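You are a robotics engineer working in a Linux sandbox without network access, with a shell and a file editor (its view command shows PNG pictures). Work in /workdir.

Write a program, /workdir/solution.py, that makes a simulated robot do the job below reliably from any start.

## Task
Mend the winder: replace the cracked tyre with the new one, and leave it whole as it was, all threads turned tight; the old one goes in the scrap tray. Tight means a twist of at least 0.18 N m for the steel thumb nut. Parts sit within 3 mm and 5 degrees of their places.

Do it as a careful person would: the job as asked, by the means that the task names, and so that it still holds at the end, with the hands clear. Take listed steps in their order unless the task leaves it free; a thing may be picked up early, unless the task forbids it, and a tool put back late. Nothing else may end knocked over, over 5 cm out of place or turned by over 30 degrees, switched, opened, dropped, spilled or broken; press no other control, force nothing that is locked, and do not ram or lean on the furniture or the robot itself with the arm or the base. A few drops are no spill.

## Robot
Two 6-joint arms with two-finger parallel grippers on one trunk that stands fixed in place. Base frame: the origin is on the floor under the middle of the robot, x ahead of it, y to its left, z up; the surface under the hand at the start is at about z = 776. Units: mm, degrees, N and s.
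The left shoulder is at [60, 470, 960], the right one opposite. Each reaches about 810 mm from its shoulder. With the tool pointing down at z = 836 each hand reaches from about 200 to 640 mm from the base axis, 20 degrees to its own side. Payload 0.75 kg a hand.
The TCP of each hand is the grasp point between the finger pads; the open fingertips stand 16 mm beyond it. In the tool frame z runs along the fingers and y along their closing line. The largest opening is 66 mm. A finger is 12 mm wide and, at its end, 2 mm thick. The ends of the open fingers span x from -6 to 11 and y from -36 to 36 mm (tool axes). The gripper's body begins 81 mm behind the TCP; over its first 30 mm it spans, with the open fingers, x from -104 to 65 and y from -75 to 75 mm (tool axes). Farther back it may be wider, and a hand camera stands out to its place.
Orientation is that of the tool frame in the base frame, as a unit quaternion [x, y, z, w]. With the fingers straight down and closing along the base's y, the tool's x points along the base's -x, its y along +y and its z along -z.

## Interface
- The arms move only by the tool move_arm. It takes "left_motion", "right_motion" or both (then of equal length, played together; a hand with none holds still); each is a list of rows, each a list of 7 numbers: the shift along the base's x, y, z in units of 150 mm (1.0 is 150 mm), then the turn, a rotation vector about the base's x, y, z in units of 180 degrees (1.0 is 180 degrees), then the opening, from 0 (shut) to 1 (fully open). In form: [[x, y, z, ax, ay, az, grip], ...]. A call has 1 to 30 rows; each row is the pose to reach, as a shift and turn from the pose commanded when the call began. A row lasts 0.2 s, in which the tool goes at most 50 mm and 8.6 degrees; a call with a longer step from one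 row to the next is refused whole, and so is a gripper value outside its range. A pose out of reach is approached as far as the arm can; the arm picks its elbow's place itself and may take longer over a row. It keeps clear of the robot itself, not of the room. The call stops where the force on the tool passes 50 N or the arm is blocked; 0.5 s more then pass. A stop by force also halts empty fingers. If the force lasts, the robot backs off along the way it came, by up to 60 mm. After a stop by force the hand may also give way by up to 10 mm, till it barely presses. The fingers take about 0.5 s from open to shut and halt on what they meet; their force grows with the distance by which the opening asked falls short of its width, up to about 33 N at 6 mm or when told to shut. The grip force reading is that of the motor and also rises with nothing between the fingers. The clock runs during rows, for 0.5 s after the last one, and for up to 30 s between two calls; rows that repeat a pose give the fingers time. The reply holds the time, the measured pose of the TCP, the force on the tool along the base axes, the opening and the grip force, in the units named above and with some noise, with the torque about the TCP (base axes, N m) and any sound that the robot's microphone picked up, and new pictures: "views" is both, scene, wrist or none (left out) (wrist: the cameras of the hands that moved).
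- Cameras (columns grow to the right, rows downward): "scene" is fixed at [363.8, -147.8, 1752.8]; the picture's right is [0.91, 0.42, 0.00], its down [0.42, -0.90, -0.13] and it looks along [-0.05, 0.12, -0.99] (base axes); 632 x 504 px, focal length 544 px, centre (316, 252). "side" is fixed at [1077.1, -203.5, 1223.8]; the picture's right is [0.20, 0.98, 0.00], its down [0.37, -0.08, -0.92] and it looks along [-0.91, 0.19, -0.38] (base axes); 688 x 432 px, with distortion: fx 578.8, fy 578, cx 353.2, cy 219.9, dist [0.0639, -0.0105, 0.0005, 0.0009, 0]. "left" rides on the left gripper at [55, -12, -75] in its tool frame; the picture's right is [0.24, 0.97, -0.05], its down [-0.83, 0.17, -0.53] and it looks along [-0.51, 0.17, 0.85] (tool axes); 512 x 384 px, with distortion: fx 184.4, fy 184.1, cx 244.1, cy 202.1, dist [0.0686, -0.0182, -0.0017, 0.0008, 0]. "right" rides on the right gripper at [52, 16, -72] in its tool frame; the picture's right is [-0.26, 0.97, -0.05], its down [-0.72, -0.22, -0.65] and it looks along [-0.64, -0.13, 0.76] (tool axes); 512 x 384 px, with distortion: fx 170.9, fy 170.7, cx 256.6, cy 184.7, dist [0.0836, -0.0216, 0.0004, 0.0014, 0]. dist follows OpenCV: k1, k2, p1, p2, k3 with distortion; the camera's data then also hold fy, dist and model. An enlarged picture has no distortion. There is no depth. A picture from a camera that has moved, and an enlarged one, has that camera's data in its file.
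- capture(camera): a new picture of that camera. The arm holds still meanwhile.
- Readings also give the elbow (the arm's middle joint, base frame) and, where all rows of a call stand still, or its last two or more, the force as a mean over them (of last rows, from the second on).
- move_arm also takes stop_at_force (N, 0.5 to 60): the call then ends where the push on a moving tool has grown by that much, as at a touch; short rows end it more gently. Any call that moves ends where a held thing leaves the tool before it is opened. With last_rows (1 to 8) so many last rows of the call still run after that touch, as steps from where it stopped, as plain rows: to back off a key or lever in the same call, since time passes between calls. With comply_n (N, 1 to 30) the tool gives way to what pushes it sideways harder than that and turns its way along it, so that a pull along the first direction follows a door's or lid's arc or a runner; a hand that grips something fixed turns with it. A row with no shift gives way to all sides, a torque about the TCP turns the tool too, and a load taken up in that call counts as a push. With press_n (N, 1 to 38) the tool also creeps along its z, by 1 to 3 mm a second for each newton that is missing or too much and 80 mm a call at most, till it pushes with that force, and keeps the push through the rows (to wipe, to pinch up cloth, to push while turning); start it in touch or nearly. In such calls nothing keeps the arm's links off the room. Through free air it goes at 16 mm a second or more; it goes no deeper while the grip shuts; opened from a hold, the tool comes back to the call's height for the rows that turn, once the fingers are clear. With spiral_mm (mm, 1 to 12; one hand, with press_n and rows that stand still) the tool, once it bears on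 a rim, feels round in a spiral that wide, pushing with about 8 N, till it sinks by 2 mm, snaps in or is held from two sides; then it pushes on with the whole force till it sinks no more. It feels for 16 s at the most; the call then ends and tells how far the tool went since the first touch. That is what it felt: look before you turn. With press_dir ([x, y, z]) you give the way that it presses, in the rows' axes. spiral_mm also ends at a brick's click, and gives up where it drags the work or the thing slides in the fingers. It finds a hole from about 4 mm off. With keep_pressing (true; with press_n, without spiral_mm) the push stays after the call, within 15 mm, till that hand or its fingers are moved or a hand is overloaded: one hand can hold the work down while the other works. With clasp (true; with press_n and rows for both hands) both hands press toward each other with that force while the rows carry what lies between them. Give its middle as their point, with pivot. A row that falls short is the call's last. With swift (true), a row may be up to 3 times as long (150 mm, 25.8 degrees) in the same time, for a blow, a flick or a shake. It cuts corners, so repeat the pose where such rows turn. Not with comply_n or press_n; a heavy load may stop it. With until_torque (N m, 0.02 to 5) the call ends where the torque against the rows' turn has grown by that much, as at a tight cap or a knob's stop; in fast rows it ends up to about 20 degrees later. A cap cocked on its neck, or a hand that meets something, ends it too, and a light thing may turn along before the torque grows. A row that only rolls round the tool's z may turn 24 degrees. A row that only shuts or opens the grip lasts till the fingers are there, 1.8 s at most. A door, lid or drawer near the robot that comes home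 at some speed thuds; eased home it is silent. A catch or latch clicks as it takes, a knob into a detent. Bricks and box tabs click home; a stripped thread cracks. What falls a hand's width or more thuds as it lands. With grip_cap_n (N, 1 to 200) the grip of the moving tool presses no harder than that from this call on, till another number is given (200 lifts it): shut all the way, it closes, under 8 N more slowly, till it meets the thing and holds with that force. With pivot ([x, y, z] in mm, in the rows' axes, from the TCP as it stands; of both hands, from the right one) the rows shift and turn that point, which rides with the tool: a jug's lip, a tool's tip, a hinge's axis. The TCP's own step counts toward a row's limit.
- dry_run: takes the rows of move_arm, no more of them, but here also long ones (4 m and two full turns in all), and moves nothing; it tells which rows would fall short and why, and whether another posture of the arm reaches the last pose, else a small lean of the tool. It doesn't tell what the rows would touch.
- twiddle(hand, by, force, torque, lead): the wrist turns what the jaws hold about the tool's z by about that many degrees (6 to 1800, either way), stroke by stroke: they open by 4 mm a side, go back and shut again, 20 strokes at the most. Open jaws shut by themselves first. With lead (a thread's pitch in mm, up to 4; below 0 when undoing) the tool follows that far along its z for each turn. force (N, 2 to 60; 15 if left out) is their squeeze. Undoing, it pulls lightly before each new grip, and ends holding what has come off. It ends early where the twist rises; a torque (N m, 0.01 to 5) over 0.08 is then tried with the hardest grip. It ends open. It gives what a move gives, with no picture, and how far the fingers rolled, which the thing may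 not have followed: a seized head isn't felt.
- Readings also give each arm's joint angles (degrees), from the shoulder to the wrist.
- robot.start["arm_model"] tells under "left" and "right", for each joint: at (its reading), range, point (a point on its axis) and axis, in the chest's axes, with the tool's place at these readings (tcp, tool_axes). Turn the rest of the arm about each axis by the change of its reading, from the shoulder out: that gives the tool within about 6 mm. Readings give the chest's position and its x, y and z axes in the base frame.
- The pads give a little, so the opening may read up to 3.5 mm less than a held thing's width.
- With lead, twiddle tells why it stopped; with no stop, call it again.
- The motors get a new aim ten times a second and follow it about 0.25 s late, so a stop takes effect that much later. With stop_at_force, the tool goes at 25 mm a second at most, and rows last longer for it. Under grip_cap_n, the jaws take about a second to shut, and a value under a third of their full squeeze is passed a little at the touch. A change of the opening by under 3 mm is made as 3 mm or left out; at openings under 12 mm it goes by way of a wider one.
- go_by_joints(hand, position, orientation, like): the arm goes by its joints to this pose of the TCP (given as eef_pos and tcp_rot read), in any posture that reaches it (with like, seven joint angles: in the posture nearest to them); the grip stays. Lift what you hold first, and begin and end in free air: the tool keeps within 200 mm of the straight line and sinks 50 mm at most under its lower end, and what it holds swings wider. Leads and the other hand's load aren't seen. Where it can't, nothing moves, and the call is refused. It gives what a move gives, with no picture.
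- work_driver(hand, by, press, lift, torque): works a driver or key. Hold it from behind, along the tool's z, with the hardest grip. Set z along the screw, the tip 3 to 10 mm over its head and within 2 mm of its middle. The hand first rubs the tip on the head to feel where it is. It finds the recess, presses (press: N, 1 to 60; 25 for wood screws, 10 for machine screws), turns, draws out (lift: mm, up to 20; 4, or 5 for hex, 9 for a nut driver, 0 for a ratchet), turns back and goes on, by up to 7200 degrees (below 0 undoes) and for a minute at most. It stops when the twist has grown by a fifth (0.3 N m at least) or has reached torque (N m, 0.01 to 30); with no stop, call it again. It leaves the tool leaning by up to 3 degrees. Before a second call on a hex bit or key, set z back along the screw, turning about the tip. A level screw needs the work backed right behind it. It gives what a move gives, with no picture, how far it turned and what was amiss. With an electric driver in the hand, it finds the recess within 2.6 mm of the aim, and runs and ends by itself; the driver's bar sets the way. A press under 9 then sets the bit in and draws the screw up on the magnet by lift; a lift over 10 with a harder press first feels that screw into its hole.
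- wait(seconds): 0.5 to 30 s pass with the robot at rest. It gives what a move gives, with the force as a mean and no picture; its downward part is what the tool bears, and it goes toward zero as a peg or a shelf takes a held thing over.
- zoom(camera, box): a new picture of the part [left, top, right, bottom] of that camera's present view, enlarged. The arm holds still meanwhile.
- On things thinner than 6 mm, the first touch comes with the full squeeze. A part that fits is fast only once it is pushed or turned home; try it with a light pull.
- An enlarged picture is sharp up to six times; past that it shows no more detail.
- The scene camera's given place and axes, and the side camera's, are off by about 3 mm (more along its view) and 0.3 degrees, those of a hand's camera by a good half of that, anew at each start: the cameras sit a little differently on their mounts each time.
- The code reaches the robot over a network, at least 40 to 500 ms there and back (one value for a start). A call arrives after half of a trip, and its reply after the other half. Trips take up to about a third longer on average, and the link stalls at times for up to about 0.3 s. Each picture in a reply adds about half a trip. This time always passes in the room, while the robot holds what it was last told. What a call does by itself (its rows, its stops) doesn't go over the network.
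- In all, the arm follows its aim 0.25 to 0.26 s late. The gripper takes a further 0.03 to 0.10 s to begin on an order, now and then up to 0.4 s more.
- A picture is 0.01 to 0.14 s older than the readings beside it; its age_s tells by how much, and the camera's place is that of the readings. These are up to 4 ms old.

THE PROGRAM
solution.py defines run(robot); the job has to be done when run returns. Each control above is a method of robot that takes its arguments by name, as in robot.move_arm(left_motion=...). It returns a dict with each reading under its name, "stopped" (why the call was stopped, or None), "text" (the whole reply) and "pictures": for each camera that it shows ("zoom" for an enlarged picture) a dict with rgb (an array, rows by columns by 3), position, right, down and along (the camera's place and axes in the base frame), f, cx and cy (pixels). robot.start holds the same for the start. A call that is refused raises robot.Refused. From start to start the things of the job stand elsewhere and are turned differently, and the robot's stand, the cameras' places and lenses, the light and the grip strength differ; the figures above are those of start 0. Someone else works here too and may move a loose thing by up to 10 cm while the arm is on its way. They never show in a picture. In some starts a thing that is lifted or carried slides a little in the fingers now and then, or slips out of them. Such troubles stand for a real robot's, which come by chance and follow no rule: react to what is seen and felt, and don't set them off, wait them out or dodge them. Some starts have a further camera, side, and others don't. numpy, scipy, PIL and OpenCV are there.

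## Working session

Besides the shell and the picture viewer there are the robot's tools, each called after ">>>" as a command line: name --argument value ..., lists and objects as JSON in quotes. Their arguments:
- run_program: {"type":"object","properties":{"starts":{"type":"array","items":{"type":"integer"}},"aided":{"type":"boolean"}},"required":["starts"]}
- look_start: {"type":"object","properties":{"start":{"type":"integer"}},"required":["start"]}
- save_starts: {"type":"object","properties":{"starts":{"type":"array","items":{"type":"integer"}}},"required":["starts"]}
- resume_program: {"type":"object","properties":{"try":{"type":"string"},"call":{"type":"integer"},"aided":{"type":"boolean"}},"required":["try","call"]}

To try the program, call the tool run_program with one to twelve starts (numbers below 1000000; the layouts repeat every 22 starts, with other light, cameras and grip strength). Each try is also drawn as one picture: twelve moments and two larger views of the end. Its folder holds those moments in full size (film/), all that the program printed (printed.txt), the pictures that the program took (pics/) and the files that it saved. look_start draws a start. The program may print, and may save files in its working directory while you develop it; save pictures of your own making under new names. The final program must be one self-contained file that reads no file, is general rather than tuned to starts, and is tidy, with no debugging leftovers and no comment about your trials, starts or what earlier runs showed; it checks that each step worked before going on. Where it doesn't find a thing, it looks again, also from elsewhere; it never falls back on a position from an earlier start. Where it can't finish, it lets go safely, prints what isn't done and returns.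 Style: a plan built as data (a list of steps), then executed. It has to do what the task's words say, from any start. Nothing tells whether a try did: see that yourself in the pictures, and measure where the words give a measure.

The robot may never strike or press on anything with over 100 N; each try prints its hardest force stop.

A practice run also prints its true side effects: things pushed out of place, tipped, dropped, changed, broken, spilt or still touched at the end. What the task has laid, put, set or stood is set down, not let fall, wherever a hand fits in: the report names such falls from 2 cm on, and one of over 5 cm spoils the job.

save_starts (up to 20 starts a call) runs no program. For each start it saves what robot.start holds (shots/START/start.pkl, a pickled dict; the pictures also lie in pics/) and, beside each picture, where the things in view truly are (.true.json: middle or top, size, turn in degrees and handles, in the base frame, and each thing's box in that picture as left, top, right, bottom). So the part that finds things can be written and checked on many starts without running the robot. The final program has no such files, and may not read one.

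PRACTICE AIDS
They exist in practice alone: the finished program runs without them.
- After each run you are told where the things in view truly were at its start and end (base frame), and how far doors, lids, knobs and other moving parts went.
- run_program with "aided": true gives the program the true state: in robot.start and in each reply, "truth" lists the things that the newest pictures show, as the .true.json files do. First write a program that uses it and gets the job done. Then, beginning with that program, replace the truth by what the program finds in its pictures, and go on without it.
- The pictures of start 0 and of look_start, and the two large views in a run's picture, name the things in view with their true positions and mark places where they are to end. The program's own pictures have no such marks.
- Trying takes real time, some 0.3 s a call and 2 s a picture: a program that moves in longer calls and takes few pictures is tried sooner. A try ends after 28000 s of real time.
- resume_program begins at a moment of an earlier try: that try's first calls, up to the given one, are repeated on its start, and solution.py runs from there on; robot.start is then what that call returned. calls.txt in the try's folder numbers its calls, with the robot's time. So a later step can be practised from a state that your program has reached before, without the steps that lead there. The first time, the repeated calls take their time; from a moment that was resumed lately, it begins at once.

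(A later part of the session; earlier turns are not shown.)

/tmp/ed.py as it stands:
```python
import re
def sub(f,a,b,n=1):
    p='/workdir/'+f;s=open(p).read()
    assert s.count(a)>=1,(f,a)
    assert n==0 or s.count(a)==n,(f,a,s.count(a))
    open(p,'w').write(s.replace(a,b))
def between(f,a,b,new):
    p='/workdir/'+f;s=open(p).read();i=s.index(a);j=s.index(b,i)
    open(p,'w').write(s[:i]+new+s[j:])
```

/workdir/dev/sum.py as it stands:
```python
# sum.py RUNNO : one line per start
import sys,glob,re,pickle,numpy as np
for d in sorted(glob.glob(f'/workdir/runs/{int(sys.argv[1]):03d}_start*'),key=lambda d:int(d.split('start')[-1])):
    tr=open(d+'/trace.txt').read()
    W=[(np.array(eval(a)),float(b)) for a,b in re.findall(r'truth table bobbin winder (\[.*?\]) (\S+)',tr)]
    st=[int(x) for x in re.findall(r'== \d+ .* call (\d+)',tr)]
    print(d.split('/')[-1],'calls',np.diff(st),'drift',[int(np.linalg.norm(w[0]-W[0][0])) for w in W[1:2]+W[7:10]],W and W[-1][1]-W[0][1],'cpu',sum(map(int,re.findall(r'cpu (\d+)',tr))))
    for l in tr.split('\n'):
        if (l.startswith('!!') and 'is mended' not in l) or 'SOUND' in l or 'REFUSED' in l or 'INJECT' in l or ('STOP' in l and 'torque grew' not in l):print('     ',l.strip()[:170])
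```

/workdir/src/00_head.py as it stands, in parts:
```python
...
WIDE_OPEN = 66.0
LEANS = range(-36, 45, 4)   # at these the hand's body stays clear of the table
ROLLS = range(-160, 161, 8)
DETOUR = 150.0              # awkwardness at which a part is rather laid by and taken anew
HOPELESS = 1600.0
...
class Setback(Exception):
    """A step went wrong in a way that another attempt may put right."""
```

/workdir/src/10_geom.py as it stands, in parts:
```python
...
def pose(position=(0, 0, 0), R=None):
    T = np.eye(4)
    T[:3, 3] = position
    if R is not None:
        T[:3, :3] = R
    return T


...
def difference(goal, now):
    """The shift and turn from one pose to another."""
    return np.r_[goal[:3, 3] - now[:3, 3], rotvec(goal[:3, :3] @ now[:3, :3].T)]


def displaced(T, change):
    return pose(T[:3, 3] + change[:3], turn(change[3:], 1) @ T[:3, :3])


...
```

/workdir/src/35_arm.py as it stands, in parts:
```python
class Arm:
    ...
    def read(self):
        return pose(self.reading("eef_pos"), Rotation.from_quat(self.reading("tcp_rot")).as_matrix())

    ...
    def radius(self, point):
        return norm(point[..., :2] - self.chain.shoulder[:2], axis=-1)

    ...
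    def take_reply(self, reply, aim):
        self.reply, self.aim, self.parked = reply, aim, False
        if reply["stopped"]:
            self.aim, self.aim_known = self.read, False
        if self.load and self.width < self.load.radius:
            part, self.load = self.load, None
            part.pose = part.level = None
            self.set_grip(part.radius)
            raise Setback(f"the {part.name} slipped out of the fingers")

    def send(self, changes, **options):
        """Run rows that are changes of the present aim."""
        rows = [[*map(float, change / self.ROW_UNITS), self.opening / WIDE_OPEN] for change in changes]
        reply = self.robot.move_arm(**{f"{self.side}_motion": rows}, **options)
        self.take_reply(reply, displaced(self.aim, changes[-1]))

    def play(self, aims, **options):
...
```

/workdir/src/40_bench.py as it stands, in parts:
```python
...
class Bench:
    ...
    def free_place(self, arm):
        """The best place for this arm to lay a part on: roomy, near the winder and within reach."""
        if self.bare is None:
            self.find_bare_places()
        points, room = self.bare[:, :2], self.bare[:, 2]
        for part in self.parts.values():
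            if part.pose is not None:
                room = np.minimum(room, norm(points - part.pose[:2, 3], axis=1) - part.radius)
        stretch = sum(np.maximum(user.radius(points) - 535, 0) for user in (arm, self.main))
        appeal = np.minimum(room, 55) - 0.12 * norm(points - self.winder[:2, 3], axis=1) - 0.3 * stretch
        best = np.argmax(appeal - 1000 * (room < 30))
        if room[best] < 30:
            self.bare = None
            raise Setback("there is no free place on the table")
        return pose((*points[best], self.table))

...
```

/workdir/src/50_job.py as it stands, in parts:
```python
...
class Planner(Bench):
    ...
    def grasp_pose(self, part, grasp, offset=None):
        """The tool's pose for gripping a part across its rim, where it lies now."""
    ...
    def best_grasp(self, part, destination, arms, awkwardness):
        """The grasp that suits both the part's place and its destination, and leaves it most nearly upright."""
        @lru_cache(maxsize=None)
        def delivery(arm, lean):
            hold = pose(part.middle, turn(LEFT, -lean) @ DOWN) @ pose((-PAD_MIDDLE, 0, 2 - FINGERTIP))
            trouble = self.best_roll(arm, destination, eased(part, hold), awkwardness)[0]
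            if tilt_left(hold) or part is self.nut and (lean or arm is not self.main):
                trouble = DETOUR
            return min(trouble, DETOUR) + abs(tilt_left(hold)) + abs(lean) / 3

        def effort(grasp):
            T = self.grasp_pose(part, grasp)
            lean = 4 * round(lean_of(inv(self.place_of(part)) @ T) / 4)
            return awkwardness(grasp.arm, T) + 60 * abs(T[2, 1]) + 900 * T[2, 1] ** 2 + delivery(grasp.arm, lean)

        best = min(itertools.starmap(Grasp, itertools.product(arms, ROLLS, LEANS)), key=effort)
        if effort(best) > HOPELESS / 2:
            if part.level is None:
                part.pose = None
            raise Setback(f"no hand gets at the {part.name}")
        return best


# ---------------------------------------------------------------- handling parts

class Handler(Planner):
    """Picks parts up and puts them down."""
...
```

```bash
cd /workdir && python3 - <<'E'
exec(open('/workdir/dev/ed.py').read())
f='src/35_arm.py'
sub(f,'''        if reply["stopped"]:
            self.aim, self.aim_known''','''        if reply["stopped"] or "out of reach" in reply["text"]:
            self.aim, self.aim_known''')
sub(f,'''    def send(self, changes, **options):
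        """Run rows that are changes of the present aim."""
        rows = [[*map(float, change / self.ROW_UNITS), self.opening / WIDE_OPEN] for change in changes]
        reply = self.robot.move_arm(**{f"{self.side}_motion": rows}, **options)
        self.take_reply(reply, displaced(self.aim, changes[-1]))
''','''    def motion(self, changes):
        """The rows for these changes of the present aim."""
        rows = [[*map(float, change / self.ROW_UNITS), self.opening / WIDE_OPEN] for change in changes]
        return {f"{self.side}_motion": rows}

    def clears_trunk(self, T):
        with_margin = difference(pose((-8, 0, -5)) @ T, self.aim)
        return "body" not in self.robot.dry_run(**self.motion([with_margin]))["text"]

    def send(self, changes, **options):
        self.take_reply(self.robot.move_arm(**self.motion(changes), **options), displaced(self.aim, changes[-1]))
''')
f='src/50_job.py'
between(f,'        best = min(itertools.starmap','\n\n# ---------------------------------------------------------------- handling','''        for grasp in sorted(itertools.starmap(Grasp, itertools.product(arms, ROLLS, LEANS)), key=effort)[::5]:
            if effort(grasp) < HOPELESS / 2 and grasp.arm.clears_trunk(self.grasp_pose(part, grasp)):
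                return grasp
        if part.level is None:
            part.pose = None
        raise Setback(f"no hand gets at the {part.name}")
''')
sub('src/40_bench.py','''        stretch = sum(np.maximum(user.radius(points) - 535, 0) for user in (arm, self.main))
        appeal = np.minimum(room, 55) - 0.12 * norm(points - self.winder[:2, 3], axis=1) - 0.3 * stretch
''','''        strain = sum(np.maximum(user.radius(points) - 535, 0) for user in (arm, self.main))
        strain += np.maximum(TRUNK_CLEAR - points[:, 0], 0)
        appeal = np.minimum(room, 55) - 0.12 * norm(points - self.winder[:2, 3], axis=1) - 0.3 * strain
''')
sub('src/00_head.py','DETOUR =','TRUNK_CLEAR = 320.0         # from this x on, a leaning hand stays clear of the robot\'s trunk\nDETOUR =')
E
python3 dev/sum.py 23 | grep -v "slipped\|INJECT\|holds" | cut -c1-200; grep -h "truth steel thumb nut\|truth brass" runs/021*/trace.txt | awk '$7+0<805' | awk '{print $5,$6}' | sort -u | tr '\n' ' '; sed -n '/^ 190 /,/^ 300 /p' runs/023_start4/trace.txt | grep -v "fit#" | cut -c1-170 | head -48
```

```text
023_start3 calls [ 12 134  64  45 127  98  63 107   0  26   9] drift [9, 12, 12, 12] -3.0 cpu 196
      !! 350 put the cracked tyre in the scrap tray: the cracked tyre is not where it was
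023_start4 calls [ 13 132 145  82  64  50  49 116  14  51   9] drift [13, 19, 3, 3] 0.0 cpu 208
      SOUND heard: thud
      !! 250 lay the thumb nut aside: the thumb nut is not where it was
023_start6 calls [ 13 159 124  88  79  93  44 117  14  22   9] drift [18, 23, 4, 4] -3.0 cpu 242
      !! 188 lay the thumb nut aside: the thumb nut is not where it was
      !! 252 lay the thumb nut aside: the thumb nut is not where it was
      STOP stopped in row 6 (right hand): the held thing left the tool; the commanded pose is now the measured one
023_start7 calls [ 13 139  82 105  85 109  52 104   0  26   9] drift [10, 12, 12, 12] -7.0 cpu 248
      !! 282 lay the clamp disc aside: the clamp disc is not where it was
      SOUND heard: thud
023_start16 calls [ 12 155  65  90  63 104  53 116  14  36   9] drift [14, 21, 2, 3] -5.0 cpu 176
023_start19 calls [ 13 149  85] drift [10] -3.0 cpu 76
      REFUSED go_by_joints it found no way there; nothing moved
      REFUSED go_by_joints it found no way there; nothing moved
      REFUSED go_by_joints it found no way there; nothing moved
      REFUSED go_by_joints it found no way there; nothing moved
      REFUSED go_by_joints it found no way there; nothing moved
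      REFUSED go_by_joints it found no way there; nothing moved
      REFUSED go_by_joints it found no way there; nothing moved
      REFUSED go_by_joints it found no way there; nothing moved
      REFUSED go_by_joints it found no way there; nothing moved
      REFUSED go_by_joints it found no way there; nothing moved
      REFUSED go_by_joints it found no way there; nothing moved
      REFUSED go_by_joints it found no way there; nothing moved
      REFUSED go_by_joints it found no way there; nothing moved
      REFUSED go_by_joints it found no way there; nothing moved
      REFUSED go_by_joints it found no way there; nothing moved
      REFUSED go_by_joints it found no way there; nothing moved
      REFUSED go_by_joints it found no way there; nothing moved
      REFUSED go_by_joints it found no way there; nothing moved
      REFUSED go_by_joints it found no way there; nothing moved
      REFUSED go_by_joints it found no way there; nothing moved
      !! 209 lay the thumb nut aside: the fingers missed the thumb nut
      !! 212 lay the thumb nut aside: the thumb nut is not where it was
      !! 219 lay the thumb nut aside: the thumb nut is not where it was
      !! 226 lay the thumb nut aside: the thumb nut is not where it was
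      !! 233 lay the thumb nut aside: the thumb nut is not where it was
      !! 240 lay the thumb nut aside: the thumb nut is not where it was
      !! 247 lay the thumb nut aside: the thumb nut is not where it was
      !! 249 Not done: lay the thumb nut aside; lay the clamp disc aside; put the cracked tyre in the scrap tray; fit the new tyre; put the clamp disc back; screw the thumb nut
023_start31 calls [ 13 133  69  78  58  78  53 100   0  36   9] drift [7, 7, 7, 7] 0.0 cpu 171
      !! 260 lay the clamp disc aside: the clamp disc is not where it was
023_start32 calls [ 13 122  85  69  77 112  52 154   0  50   9] drift [2, 10, 10, 10] 2.0 cpu 251
      SOUND heard: thud
      STOP stopped in row 7 (left hand): the held thing left the tool; the commanded pose is now the measured one
      !! 592 screw the thumb nut on: the thumb nut is not where it was
[287.0, -138.0, [293.0, -11.0, [293.0, 157.0, [317.0, -80.0, [343.0, 81.0, [350.0, -193.0, [358.0, -218.0, [362.0, 199.0, [363.0, -135.0, [369.0, -84.0, [374.0, -129.0, [375.0, 54.0, [381.0, 143.0, [385.0, -163.0, [394.0, -212.0, [394.0, 189.0, [396.0, 254.0, [397.0, 262.0, [433.0, -140.0, [435.0, -205.0, [439.0, 220.0, [466.0, 119.0, [474.0, -199.0, [502.0, 236.0, [509.0, -181.0,  190 recognise thumb nut (array([343.7, -98.8, 774.3]), '179', '0.70 0.60') [('TRUE', [340.0, -100.0, 784.0], 180)]
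 190 best_grasp left (40, 44) thumb nut [-58.7  46.4  16.9] tilt [ 0.6 -0.3] 179 [('TRUE', [340.0, -100.0, 784.0], 180)]
 192 travel miss [ 5.1 -8.2  5.8 28.2 15.4 -0.1] l [ -5.1   8.2 134.2] tilt [ 14.7 -26.8] j6 -0 F[-13.3  24.1  -2.5] tw 0.03 w 66.1 sp 5
 193 set_grip l [ -6.2   6.8 134.1] tilt [ 14.4 -27. ] j6 -0 F[-5.6 10.9 -0.4] tw -0.07 w 61.9 sp 5 0.0
 195 set_grip l [ -5.6   7.  135.4] tilt [ 14.5 -26.8] j6 -0 F[-12.9  25.   -3.4] tw -0.03 w 36.1 sp 4 0.1
 196 calibrate_camera mount [ 45.1 -14.1 -74.4]
 197 sight err [ 0.   0.   1.1 -0.8 -0.1  0. ] W [ 400.5 -143.   778.3] -100.7
 197 calibrate table 778.3 size 1.041 mount [ 45.1 -14.1 -74.4]
 199 travel miss [ 0.4  0.9 -2.3  0.3 -0.3 -0.2] l [-65.9  45.7 106.3] tilt [ 36.3 -16.1] j6 76 F[  6.9 -21.4  -3. ] tw -0.00 w 38.9 sp 69
 200 recognise thumb nut (array([339.7, -97.4, 783.2]), '179', '0.77 0.67') [('TRUE', [340.0, -100.0, 784.0], 180)]
 201 best_grasp left (24, 44) thumb nut [-60.7  45.5  13.6] tilt [-0.6  1.1] 179 [('TRUE', [340.0, -100.0, 784.0], 180)]
 202 travel miss [-1.2  0.2 -1.9  0.3 -0.1 -0.4] l [-66.   50.6 105.9] tilt [ 30.9 -25.2] j6 63 F[  5.1 -18.9  -4.6] tw -0.06 w 38.9 sp 98
 203 travel miss [-0.9 -0.2  0.2 -0.1  0.1 -0.2] l [-66.3  51.   39.4] tilt [ 31. -25.] j6 75 F[-1.3 -0.8  4.1] tw -0.01 w 38.9 sp 102
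 204 recognise thumb nut (array([340.4, -98.7, 783.5]), '179', '0.71 0.45') [('TRUE', [340.0, -100.0, 784.0], 180)]
 206 settle 2 calls miss [-0.1  0.6 -0.7  0.2 -0.   0.1] l [-66.5  49.   34.7] tilt [ 30.8 -25.4] j6 75 F[-2.9  7.   0.2] tw -0.07 w 38.9 sp 101
 207 recognise thumb nut (array([340.3, -98.6, 783.5]), '179', '0.72 0.50') [('TRUE', [340.0, -100.0, 784.0], 180)]
 208 travel miss [-0.7  0.4 -0.5  0.1  0.1 -0.2] l [-66.   49.3  21.4] tilt [ 31.  -25.1] j6 78 F[-1.1 -0.5  3.9] tw -0.01 w 38.9 sp 100
 210 settle 2 calls miss [ 0.  -0.7  0.3  0.2 -0.2  0.1] l [-66.7  50.4  18.6] tilt [ 30.6 -25.4] j6 78 F[  3.8 -10.2  -2.3] tw 0.04 w 38.9 sp 102
 211 set_grip l [-67.1  50.6  18.2] tilt [ 30.4 -25.4] j6 78 F[ 3.2 -5.3 -0.3] tw -0.07 w 24.1 sp 102 33.5
 212 travel miss [ 1.  -1.8  1.9 -0.1 -0.2 -0. ] l [-68.1  52.4 102.1] tilt [ 30.3 -25.4] j6 61 F[-0.2  0.8 -7.8] tw -0.05 w 23.8 sp 100
 214 travel miss [ 0.7 -0.1  1.6 -0.1 -0.4 -0.2] l [-98.1 133.7 102.4] tilt [27.4 21.9] j6 -66 F[-5.7 21.5 -0.6] tw -0.02 w 23.8 sp 25
 216 travel miss [-0.6  0.8 -0.3  0.1 -0.1 -0.4] l [-96.8 132.8  52.4] tilt [27.6 21.8] j6 -62 F[ 1.1 -5.3  3.1] tw -0.11 w 23.8 sp 29
 217 inspect_load in hand [-4.3 -0.1  9.8] [39.9 -0.2] [-94.8 134.5  42. ] tilt [44.3 35.4]
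 218 travel miss [-0.2  0.5 -7.   0.3  0.1 -0.4] l [-97.  133.4  40.6] tilt [27.6 21.8] j6 -61 F[-0.2 -1.9  3.9] tw -0.11 w 23.8 sp 30
 246 creep 28 calls left 27.9 l [-97.  133.4  40.5] tilt [27.6 21.8] j6 -61 F[ 0.6 -1.   3.9] tw -0.07 w 23.8 sp 30
 247 bear 0 l [-93.9 121.1  94.2] tilt [27.7 21.4] j6 -67 F[-0.1  4.3 -6.2] tw -0.03 w 23.8 sp 15
 248 set_grip l [-93.8 120.8  95.1] tilt [27.7 21.4] j6 -67 F[-2.7 10.  -0.7] tw -0.03 w 38.9 sp 14 0.0
 249 travel miss [ -3.5  11.4 -25.4   3.4   1.    0.5] l [-90.3 109.4 160.5] tilt [28.7 18.4] j6 -75 F[-4.2 20.2 -2. ] tw -0.04 w 38.9 sp 2
 250 recognise thumb nut None [('TRUE', [288.0, -38.0, 784.0], 0)]
!! 250 lay the thumb nut aside: the thumb nut is not where it was
 252 travel miss [-3.8 11.1  1.5 -0.9 -0.3 -0.1] l [-96.7 649.1 220.3] tilt [-0.3  0.9] j6 4 F[-9.  -1.5 -7. ] tw 0.00 w 38.9 sp 263
 254 recognise thumb nut None [('TRUE', [288.0, -38.0, 784.0], 0)]
 255 recognise thumb nut None [('TRUE', [288.0, -38.0, 784.0], 0)]
 256 recognise thumb nut None [('TRUE', [288.0, -38.0, 784.0], 0)]
 257 recognise thumb nut None [('TRUE', [288.0, -38.0, 784.0], 0)]
 258 recognise thumb nut None [('TRUE', [288.0, -38.0, 784.0], 0)]
 259 recognise thumb nut (array([291.7, -35.7, 775.7]), '0', '0.68 0.53') [('TRUE', [288.0, -38.0, 784.0], 0)]
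 259 best_grasp right (0, 0) thumb nut [-109.2  105.2    3.5] tilt [-0.3 -0.2] 0 [('TRUE', [288.0, -38.0, 784.0], 0)]
 261 travel miss [ 0.2  3.5  1.7  0.2 -0.2 -0. ] r [-109.   102.5  102.3] tilt [-0.1 -0.2] j6 0 F[ -6.4 -13.5  -0.4] tw -0.03 w 38.9 sp 100
 262 recognise thumb nut (array([289.8, -39.5, 785.8]), '1', '0.63 0.45') [('TRUE', [288.0, -38.0, 784.0], 0)]
 263 best_grasp right (0, 0) thumb nut [-110.7  103.6   -1.1] tilt [ 0.4 -0.4] 1 [('TRUE', [288.0, -38.0, 784.0], 0)]
 264 travel miss [ 0.3 -0.8 -3.2 -0.4  0.3  0. ] r [-110.4  105.2  107.2] tilt [-0.2  0.6] j6 0 F[ 7.7 15.1 -1.8] tw -0.03 w 38.9 sp 99
 265 travel miss [ 0.7 -0.4 -1.8 -0.  -0.  -0.1] r [-110.8  104.8   46.2] tilt [-0.5  0.3] j6 -0 F[1.  2.6 4.9] tw -0.01 w 38.9 sp 110
 266 recognise thumb nut (array([289.3, -38.9, 786.3]), '0', '0.60 0.50') [('TRUE', [288.0, -38.0, 784.0], 0)]
 268 settle 2 calls miss [-0.7 -0.   0.3 -0.1  0.1  0.1] r [-110.   105.    38.6] tilt [0.2 0. ] j6 1 F[ 1.1 -0.2 -1.9] tw 0.02 w 38.9 sp 110
 269 recognise thumb nut (array([289.3, -38.9, 786.2]), '0', '0.62 0.54') [('TRUE', [288.0, -38.0, 784.0], 0)]
 270 travel miss [-0.5 -0.1 -1.  -0.   0.1  0.1] r [-110.3  105.1   23.2] tilt [0.2 0. ] j6 1 F[0.9 2.9 4.2] tw -0.02 w 38.9 sp 112
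 273 settle 3 calls miss [-0.5 -0.3 -0.2 -0.5  0.4 -0.1] r [-110.3  105.3   20.4] tilt [0.4 0.5] j6 0 F[4.8 7.5 0.6] tw -0.00 w 38.9 sp 114
```

```bash
cd /workdir && wc -l src/*.py && cat src/50_job.py
```

```text
   57 src/00_head.py
   66 src/10_geom.py
  290 src/20_fit.py
   98 src/25_shapes.py
   95 src/28_chart.py
   72 src/30_chain.py
  283 src/35_arm.py
  293 src/40_bench.py
  495 src/50_job.py
 1749 total


# ---------------------------------------------------------------- choosing grasps

Grasp = namedtuple("Grasp", "arm roll lean")


def lean_of(hold):
    return np.degrees(np.arctan2(-hold[2, 0], -hold[2, 2]))


def tilt_left(hold):
    """How far a part that is held so stays tilted when the hand leans as far as it may to right it."""
    return lean_of(hold) - np.clip(lean_of(hold), LEANS[0] - 2, LEANS[-1] + 2)


def eased(part, hold):
    """The tool's pose over the place where it lays a part down, as near upright as the hold allows."""
    R = turn(hold[:3, 1], tilt_left(hold))
    return part.centred(part.rise(R) * UP, R) @ hold


class Planner(Bench):
    """Chooses which arm takes a part, and how. Leaning the hand lengthens its reach and rights tilted parts."""

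    def opening_for(self, part):
        return 2 * part.radius * self.size + 13

    def obstacles(self, part):
        """Points on the winder, on the tray's rim and on the parts other than this one."""
        points = np.vstack([solid.edges[::2, 0] for solid in self.body] + [(*SPOOL, 65), (-78.6, -27, 40)])
        groups = [apply(sized(self.winder, self.size), points)]
        groups += [apply(sized(self.place_of(other), self.size), other.shape[0].edges[::3, 0])
                   for other in self.parts.values() if other is not part and self.place_of(other) is not None]
        if self.tray is not None:
            rim = circle(80)[:, :2]
            rim = rim / np.abs(rim).max(1, keepdims=True) * (TRAY_HALF - 5)
            groups.append(apply(self.tray, np.c_[rim, np.full(len(rim), 20)]))
        return np.vstack(groups)

    def judge(self, part, more_obstacles=()):
        """A function that tells how awkward a pose of the tool is for an arm that handles this part."""
        hand = hand_shape(2 * part.radius * self.size, self.opening_for(part))
        obstacles = np.vstack([self.obstacles(part), *more_obstacles])

        def awkwardness(arm, T):
            spare = arm.chain.spare_reach(T)
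            if spare < -10:
                return HOPELESS - spare
            twist, bend, roll = arm.chain.wrist_angles(T)
            if twist > 70 or not 18 < bend < 118 or roll > 163:
                return HOPELESS
            points = apply(inv(T), obstacles)
            cramp = sum(max(1 - hull.distance(points) / wish, 0) ** 2 for hull, wish in zip(hand, (6, 6, 14, 14)))
            return 40 * cramp + 12 * (max(30 - spare, 0) / 20) ** 2 + 40 * max(7 - spare, 0) + roll / 45

        return awkwardness

    def grasp_pose(self, part, grasp, offset=None):
        """The tool's pose for gripping a part across its rim, where it lies now."""
        place = self.place_of(part)
        middle, axis = apply(place, part.middle), place[:3, 2]
        R = turn(UP, grasp.arm.bearing(middle) + grasp.roll) @ turn(LEFT, -grasp.lean) @ DOWN
        R = swing(R[:, 1], R[:, 1] - axis * (axis @ R[:, 1])) @ R
        if offset is None:
            offset = ON_AXIS if part is self.nut and axis @ R[:, 2] < -0.99 else PAD_MIDDLE
        depth = min(part.thickness / 2 - 1, (part.rise(place) - 1.2 - 5 * abs(R[2, 0])) / -R[2, 2])
        return pose(middle, R) @ pose((-offset, 0, depth - FINGERTIP))

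    def best_roll(self, arm, place, hold, awkwardness):
        """How awkward this hold is at this place at best, and the roll for that."""
        return min((awkwardness(arm, arm.over(place, hold, roll)), roll) for roll in ROLLS)

    def best_grasp(self, part, destination, arms, awkwardness):
        """The grasp that suits both the part's place and its destination, and leaves it most nearly upright."""
        @lru_cache(maxsize=None)
        def delivery(arm, lean):
            hold = pose(part.middle, turn(LEFT, -lean) @ DOWN) @ pose((-PAD_MIDDLE, 0, 2 - FINGERTIP))
            trouble = self.best_roll(arm, destination, eased(part, hold), awkwardness)[0]
            if tilt_left(hold) or part is self.nut and (lean or arm is not self.main):
                trouble = DETOUR
            return min(trouble, DETOUR) + abs(tilt_left(hold)) + abs(lean) / 3

        def effort(grasp):
            T = self.grasp_pose(part, grasp)
            lean = 4 * round(lean_of(inv(self.place_of(part)) @ T) / 4)
            return awkwardness(grasp.arm, T) + 60 * abs(T[2, 1]) + 900 * T[2, 1] ** 2 + delivery(grasp.arm, lean)

        for grasp in sorted(itertools.starmap(Grasp, itertools.product(arms, ROLLS, LEANS)), key=effort)[::5]:
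            if effort(grasp) < HOPELESS / 2 and grasp.arm.clears_trunk(self.grasp_pose(part, grasp)):
                return grasp
        if part.level is None:
            part.pose = None
        raise Setback(f"no hand gets at the {part.name}")


# ---------------------------------------------------------------- handling parts

class Handler(Planner):
    """Picks parts up and puts them down."""

    def grip(self, arm, part):
        arm.set_grip(0)
        if abs(arm.width + 1 - 2 * part.radius * self.size) > 3.5:
            arm.set_grip(self.opening_for(part))
            raise Setback(f"the fingers missed the {part.name}")

    def release(self, arm, part):
        if arm.load:
            part.pose, arm.load = arm.load_pose, None
        arm.bear(0)
        arm.set_grip(self.opening_for(part))

    def board_beside(self, arm, part):
        """Points on the spare tyre's board, if the part lies against it rather than on it."""
        if part.level is not None or self.level_of(part.pose) > 5.5 and angle(part.pose[:3, 2], UP) < 6:
            return []
        board = Chart(arm.look(), self.table + 8).wood()
        distance = norm(board[:, :2] - part.pose[:2, 3], axis=1) - part.radius * self.size
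        near = board[(distance > 4) & (distance < 30)]
        return near if len(near) > 200 else []

    def pick_up(self, part, destination):
        """Get a part into the hand that can best take it to the destination. Returns that arm."""
        for arm in self.arms:
            if arm.load is part:
                return arm
        if self.place_of(part) is None:
            self.find(part)
        grasp = self.best_grasp(part, destination, self.arms, self.judge(part))
        arm = grasp.arm
        self.calibrate(arm)
        self.rise(arm)
        arm.opening = self.opening_for(part)
        self.go_above(arm, self.grasp_pose(part, grasp))
        self.locate(arm, part, 22)
        grasp = self.best_grasp(part, destination, [arm], self.judge(part, self.board_beside(arm, part)))
        clear = part.rise(self.place_of(part)) + 10
        arm.travel(self.aloft(self.grasp_pose(part, grasp)))
        arm.travel(raised(self.grasp_pose(part, grasp), clear + 6), step=8)
        self.locate(arm, part, 8)
        arm.settle(raised(self.grasp_pose(part, grasp), clear), 1.0, 3.0)
        self.locate(arm, part, 8)
        arm.travel(raised(self.grasp_pose(part, grasp), 2), step=4)
        arm.settle(self.grasp_pose(part, grasp))
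        self.grip(arm, part)
        if not self.lift(arm, part):
            raise Setback(f"the {part.name} doesn't come off the spindle")
        return arm

    def lift(self, arm, part):
        """Lift the gripped part. Returns False if it stays fast on the spindle."""
        arm.load, arm.hold = part, inv(self.place_of(part)) @ arm.tool
        part.pose = part.level = None
        return self.draw_off(arm)

    def draw_off(self, arm):
        """Take the load off the spindle if it is on it. If a light pull doesn't free it, let go and return False."""
        part, place = arm.load, arm.load_pose
        level = self.level_of(place)
        if self.off_spindle(place) > part.radius or level > part.entry + 1:
            return True
        for height in (3.5, 4.5):
            before = level
            if not self.lost:
                arm.creep(raised(arm.tool, height), 6)
                level = self.load_level(arm)
            if level < before + height / 2 and level < part.entry + 1:
                arm.bear(3)
                self.release(arm, part)
                part.pose, part.level = None, self.level_of(place)
                return False
        arm.creep(raised(arm.tool, max(part.entry + 3 - level, 0)), 12, steer=30)
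        return True

    def rise(self, arm):
        part = arm.load
        if part and not self.draw_off(arm):
            raise Setback(f"the {part.name} is fast on the spindle")
        super().rise(arm)

    def bring(self, arm, place):
        """Carry the load over a place. Returns the roll that suits that place."""
        hold = eased(arm.load, arm.hold)
        roll = self.best_roll(arm, place, hold, self.judge(arm.load))[1]
        self.go_above(arm, arm.over(place, hold, roll))
        return roll

    def set_down(self, arm, place, roll):
        """Lower the load till the surface bears it, let go, and see how it lies."""
        part = arm.load
        arm.travel(arm.over(raised(place, 28), eased(part, arm.hold), roll), step=10)
        self.inspect_load(arm)
        goal = arm.over(place, eased(part, arm.hold), roll)
        arm.travel(raised(goal, 9), step=5)
        if arm.creep(raised(goal, -12), 2) < 1:
            self.bare = self.tray = None
            raise Setback(f"nothing bears the {part.name} there")
        self.release(arm, part)
        arm.travel(raised(arm.tool, 40), step=5)
        self.locate(arm, part, 22 if tilt_left(arm.hold) else 8)

    def put_by(self, arm):
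        """Lay the load on a free place of the table."""
        part, place = arm.load, self.free_place(arm)
        roll = self.bring(arm, place)
        chart = Chart(self.look_past_load(arm), self.table)
        if np.sum(norm(chart.points[chart.clutter()] - place[:3, 3], axis=1) < part.radius + 8) > 40:
            self.bare = None
            raise Setback("something has been put on the free place")
        self.set_down(arm, place, roll)

    def fetch(self, part, destination):
        """Pick a part up, and lay it by for a better grasp till it can be delivered. Returns arm and roll."""
        for _ in range(5):
            arm = self.pick_up(part, destination)
            trouble, roll = self.best_roll(arm, destination, arm.hold, self.judge(part))
            askew = part is self.nut and (arm is not self.main or abs(lean_of(arm.hold)) > 5)
            if trouble < DETOUR and not tilt_left(arm.hold) and not askew:
                return arm, roll
            self.put_by(arm)
        raise Setback(f"no grasp of the {part.name} will do")

    def lay_aside(self, part):
        self.put_by(self.pick_up(part, self.free_place(self.main)))

    def in_tray(self, part):
        return np.all(np.abs(apply(inv(self.tray), part.pose[:3, 3])) < (*(TRAY_HALF - 16), 25))

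    def scrap(self, part):
        if self.tray is None:
            self.find_tray()
        arm, expected = self.fetch(part, self.tray)[0], self.tray
        self.bring(arm, expected)
        if not self.spot_tray(self.look_past_load(arm)) or norm((self.tray - expected)[:2, 3]) > 25:
            self.tray = None
            raise Setback("the scrap tray is not where it was")
        self.set_down(arm, self.tray, self.bring(arm, self.tray))
        if not self.in_tray(part):
            raise Setback(f"the {part.name} is not inside the tray")

    def offer(self, arm, roll):
        """Line the load up with the spindle and lower it over its guide, feeling about if it catches."""
        part = arm.load
        self.visit(arm, arm.hold, roll)
        self.inspect_load(arm)
        for level in sorted({STUD_TOP + 8, part.entry + 8}, reverse=True):
            goal = arm.over(self.on_spindle(level), arm.hold, roll)
            arm.travel(goal, step=5)
            arm.settle(goal, 1.5, 3.0)
            self.sight(arm)
        for aside in np.vstack([np.zeros((2, 3)), circle(5)]):
            for height, across in ((3, 0.8), (2.5, 0.4)):
                self.load_level(arm)
                arm.settle(arm.over(pose(aside) @ self.on_spindle(part.entry + height), arm.hold, roll), across)
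            arm.creep(arm.over(pose(aside) @ self.on_spindle(part.seat - 4), arm.hold, roll), 3)
            level = self.load_level(arm)
            if level < part.entry - 1.8 and self.off_spindle(arm.load_pose) < 5:
                return level
            arm.creep(raised(arm.tool, part.entry + 5 - level), 10)
        self.put_by(arm)
        raise Setback(f"the {part.name} doesn't go on")

    def mount(self, part):
        """Put a tyre or the disc on the spindle, and see that it sits there."""
        arm, roll = self.fetch(part, self.on_spindle(part.seat))
        level = self.offer(arm, roll)
        if level > part.seat + 1:
            arm.creep(raised(arm.tool, part.seat - level - 2), 16)
        self.release(arm, part)
        arm.travel(raised(arm.tool, part.height + 6), step=4)
        part.pose, part.level = None, part.seat
        self.sight(arm)
        found = self.gauge(arm, part, 1.0)
        if (found.support < SURE - 0.1 or self.level_of(found.pose) > part.seat + 1.8
                or self.off_spindle(found.pose) > 2.2 or angle(found.pose[:3, 2], UP) > 4):
            part.level = None
            raise Setback(f"the {part.name} doesn't sit right")


# ---------------------------------------------------------------- the repair

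class Mender(Handler):
    """Works the thumb nut, always bearing down on it so that the light winder stays put.

    A nut that runs freely is spun in long strokes on the wrist's axis. There it is near the edge
    of the pads, so a tight nut is wrung in short strokes from their middle instead.
    """
    SPIN, WRING = 160, 40                   # half the length of a stroke
    SPIN_PRESS, WRING_PRESS = 4.0, 6.5

    def __init__(self, robot):
        super().__init__(robot)
        self.drift = np.zeros(3)            # how far the strokes have walked the winder from its place
        self.home = None

    def survey(self):
        self.park()
        self.fixed = {camera: self.look(camera) for camera in self.fixed}
        self.find_winder()
        self.find_tray()
        self.find(self.parts["new tyre"])
        self.find_bare_places()

    def gauge_nut(self, arm):
        found = self.gauge(arm, self.nut, 0.25)
        self.nut.pose, self.nut.level = None, max(self.level_of(found.pose), self.nut.seat)
        if found.support < SURE - 0.12:
            self.nut.level = None
            raise Setback("the thumb nut is not on the stud")

    def reach_nut(self):
        """Bring the main arm's open fingers down round the nut, unless they are there. Returns that arm."""
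        arm = self.main
        if norm((arm.tool - self.place_of(self.nut))[:3, 3]) > 25:
            self.calibrate(arm)
            arm.opening = self.opening_for(self.nut)
            self.visit(arm, pose(R=DOWN), 0)
            self.home = self.winder[:3, 3] - self.drift
            self.gauge_nut(arm)
            goal = self.grasp_pose(self.nut, Grasp(arm, 0, 0))
            arm.settle(raised(goal, 16), 1.5, 3.0)
            arm.travel(raised(goal, 2), step=4)
        return arm

    def take_nut(self, arm, roll, offset, press):
        """With the open fingers round the nut, roll to the start of a stroke, grip and bear down."""
        if arm.opening < self.opening_for(self.nut):
            self.release(arm, self.nut)
        arm.roll_to(roll)
        self.sight(arm)
        self.drift = self.winder[:3, 3] - self.home
        self.gauge_nut(arm)
        arm.settle(self.grasp_pose(self.nut, Grasp(arm, roll, 0), offset), 0.6, 1.3)
        self.grip(arm, self.nut)
        arm.bear(press)

    def loosen(self):
        arm = self.reach_nut()
        for _ in range(8):
            self.take_nut(arm, -self.WRING, PAD_MIDDLE, self.WRING_PRESS)
            twists = []
            for _ in range(4):
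                arm.wring(-self.WRING / 2)
                twists.append(arm.twist(-1))
            self.release(arm, self.nut)
            if np.mean(twists[1:]) < TIGHT / 2:
                return
        raise Setback("the thumb nut doesn't come loose")

    def unscrew(self):
        """Turn the nut off the stud, trying it with a light pull once it may be free. It ends in the hand."""
        nut, arm = self.nut, self.main
        if nut.level is None:
            return
        self.loosen()
        for _ in range(20):
            self.take_nut(arm, -self.SPIN, ON_AXIS, self.SPIN_PRESS)
            nut.level -= PITCH * arm.roll(-2 * self.SPIN) / 360
            if nut.level < nut.seat + 3:
                self.release(arm, nut)
            else:
                arm.bear(0)
                if self.lift(arm, nut):
                    return
        raise Setback("the thumb nut doesn't come off")

    def start_thread(self):
        """Set the nut on the stud and give it its first turn."""
        arm = self.fetch(self.nut, self.on_spindle(self.nut.seat))[0]
        self.offer(arm, self.SPIN)
        arm.bear(self.SPIN_PRESS)
        turned = arm.roll(2 * self.SPIN, step=12, until_torque=0.15)
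        if arm.reply["stopped"]:
            arm.roll(-turned)
            raise Setback("the thumb nut binds")
        level = self.load_level(arm)
        if level > self.nut.entry - 1.8:
            raise Setback("the thread didn't take")
        self.release(arm, self.nut)
        self.nut.pose, self.nut.level = None, level

    def screw_on(self):
        """Spin the nut down till it begins to bear on the disc."""
        nut = self.nut
        if nut.level is None:
            self.start_thread()
        arm = self.reach_nut()
        for _ in range(14):
            self.take_nut(arm, self.SPIN, ON_AXIS, self.SPIN_PRESS)
            near = nut.level < nut.seat + 2
            nut.level -= PITCH * arm.roll(2 * self.SPIN, step=11 if near else 22, until_torque=0.09) / 360
            seated = near and arm.reply["stopped"]
            self.release(arm, nut)
            if seated:
                return
        self.unscrew()
        raise Setback("the thumb nut doesn't run down")

    def slide_back(self):
        """If the strokes have walked the winder far, slide it back by the nut."""
        for _ in range(3):
            if norm(self.drift) > 18 and self.nut.level is not None:
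                arm = self.reach_nut()
                self.take_nut(arm, 90, PAD_MIDDLE, 0)
                arm.travel(pose(-self.drift) @ arm.tool, step=3)
                self.release(arm, self.nut)
                self.sight(arm, search=15)
                self.drift = self.winder[:3, 3] - self.home

    def tighten(self):
        """Wring the nut in small steps till its twist is well beyond tight; single readings are noisy.

        The margin shrinks from stroke to stroke, for slippery pads may not reach the first one.
        """
        if self.nut.level is None:
            self.screw_on()
        arm, held = self.reach_nut(), 0.0
        for margin in np.linspace(2.2, 1.5, 8):
            self.take_nut(arm, self.WRING, PAD_MIDDLE, self.WRING_PRESS)
            twists = []
            while held < margin * TIGHT and len(twists) < 2 * self.WRING / 5:
                arm.wring(5)
                twists.append(arm.twist())
                held = max(held, sum(twists[-4:]) / 4)
            self.release(arm, self.nut)
            if held >= margin * TIGHT:
                print(f"The thumb nut holds {held:.2f} N m.")
                return
        raise Setback("the thumb nut doesn't get tight")

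    def review(self):
        """See that the nut is down on the stack and that the cracked tyre still lies in the tray."""
        self.visit(self.main, pose(R=DOWN), 0)
        self.gauge_nut(self.main)
        if abs(self.nut.level - self.nut.seat) > 2:
            raise Setback("the thumb nut stands proud")
        cracked = self.parts["cracked tyre"]
        self.find_tray()
        self.find(cracked)
        if not self.in_tray(cracked):
            self.scrap(cracked)

    def withdraw(self):
        """Lay down what the hands hold, open them and take them clear."""
        for arm in self.arms:
            if arm.load:
                self.put_by(arm)
            elif arm.opening == 0:
                self.release(arm, self.nut)
        self.park()


# ---------------------------------------------------------------- the plan

Step = namedtuple("Step", "what action parts")

PLAN = [
    Step("find the winder, the tray and the new tyre", Mender.survey, []),
    Step("unscrew the thumb nut", Mender.unscrew, []),
    Step("lay the thumb nut aside", Mender.lay_aside, ["thumb nut"]),
    Step("lay the clamp disc aside", Mender.lay_aside, ["clamp disc"]),
    Step("put the cracked tyre in the scrap tray", Mender.scrap, ["cracked tyre"]),
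    Step("fit the new tyre", Mender.mount, ["new tyre"]),
    Step("put the clamp disc back", Mender.mount, ["clamp disc"]),
    Step("screw the thumb nut on", Mender.screw_on, []),
    Step("keep the winder in its place", Mender.slide_back, []),
    Step("tighten the thumb nut", Mender.tighten, []),
    Step("look the work over", Mender.review, []),
    Step("take the hands clear", Mender.withdraw, []),
]
ATTEMPTS = 8


def carry_out(mender, step):
    """Try a step a few times over. Returns whether it has worked."""
    for attempt in range(ATTEMPTS):
        try:
            if attempt and mender.lost:
                mender.find_winder()
            step.action(mender, *(mender.parts[name] for name in step.parts))
            return True
        except (Setback, mender.robot.Refused) as setback:
            print(f"{step.what}: {setback}")
    return False


def run(robot):
    mender = Mender(robot)
    for number, step in enumerate(PLAN):
        if not carry_out(mender, step):
            carry_out(mender, PLAN[-1])
            print("Not done: " + "; ".join(rest.what for rest in PLAN[number:-1] or [step]))
            return
    print("The winder is mended.")
```

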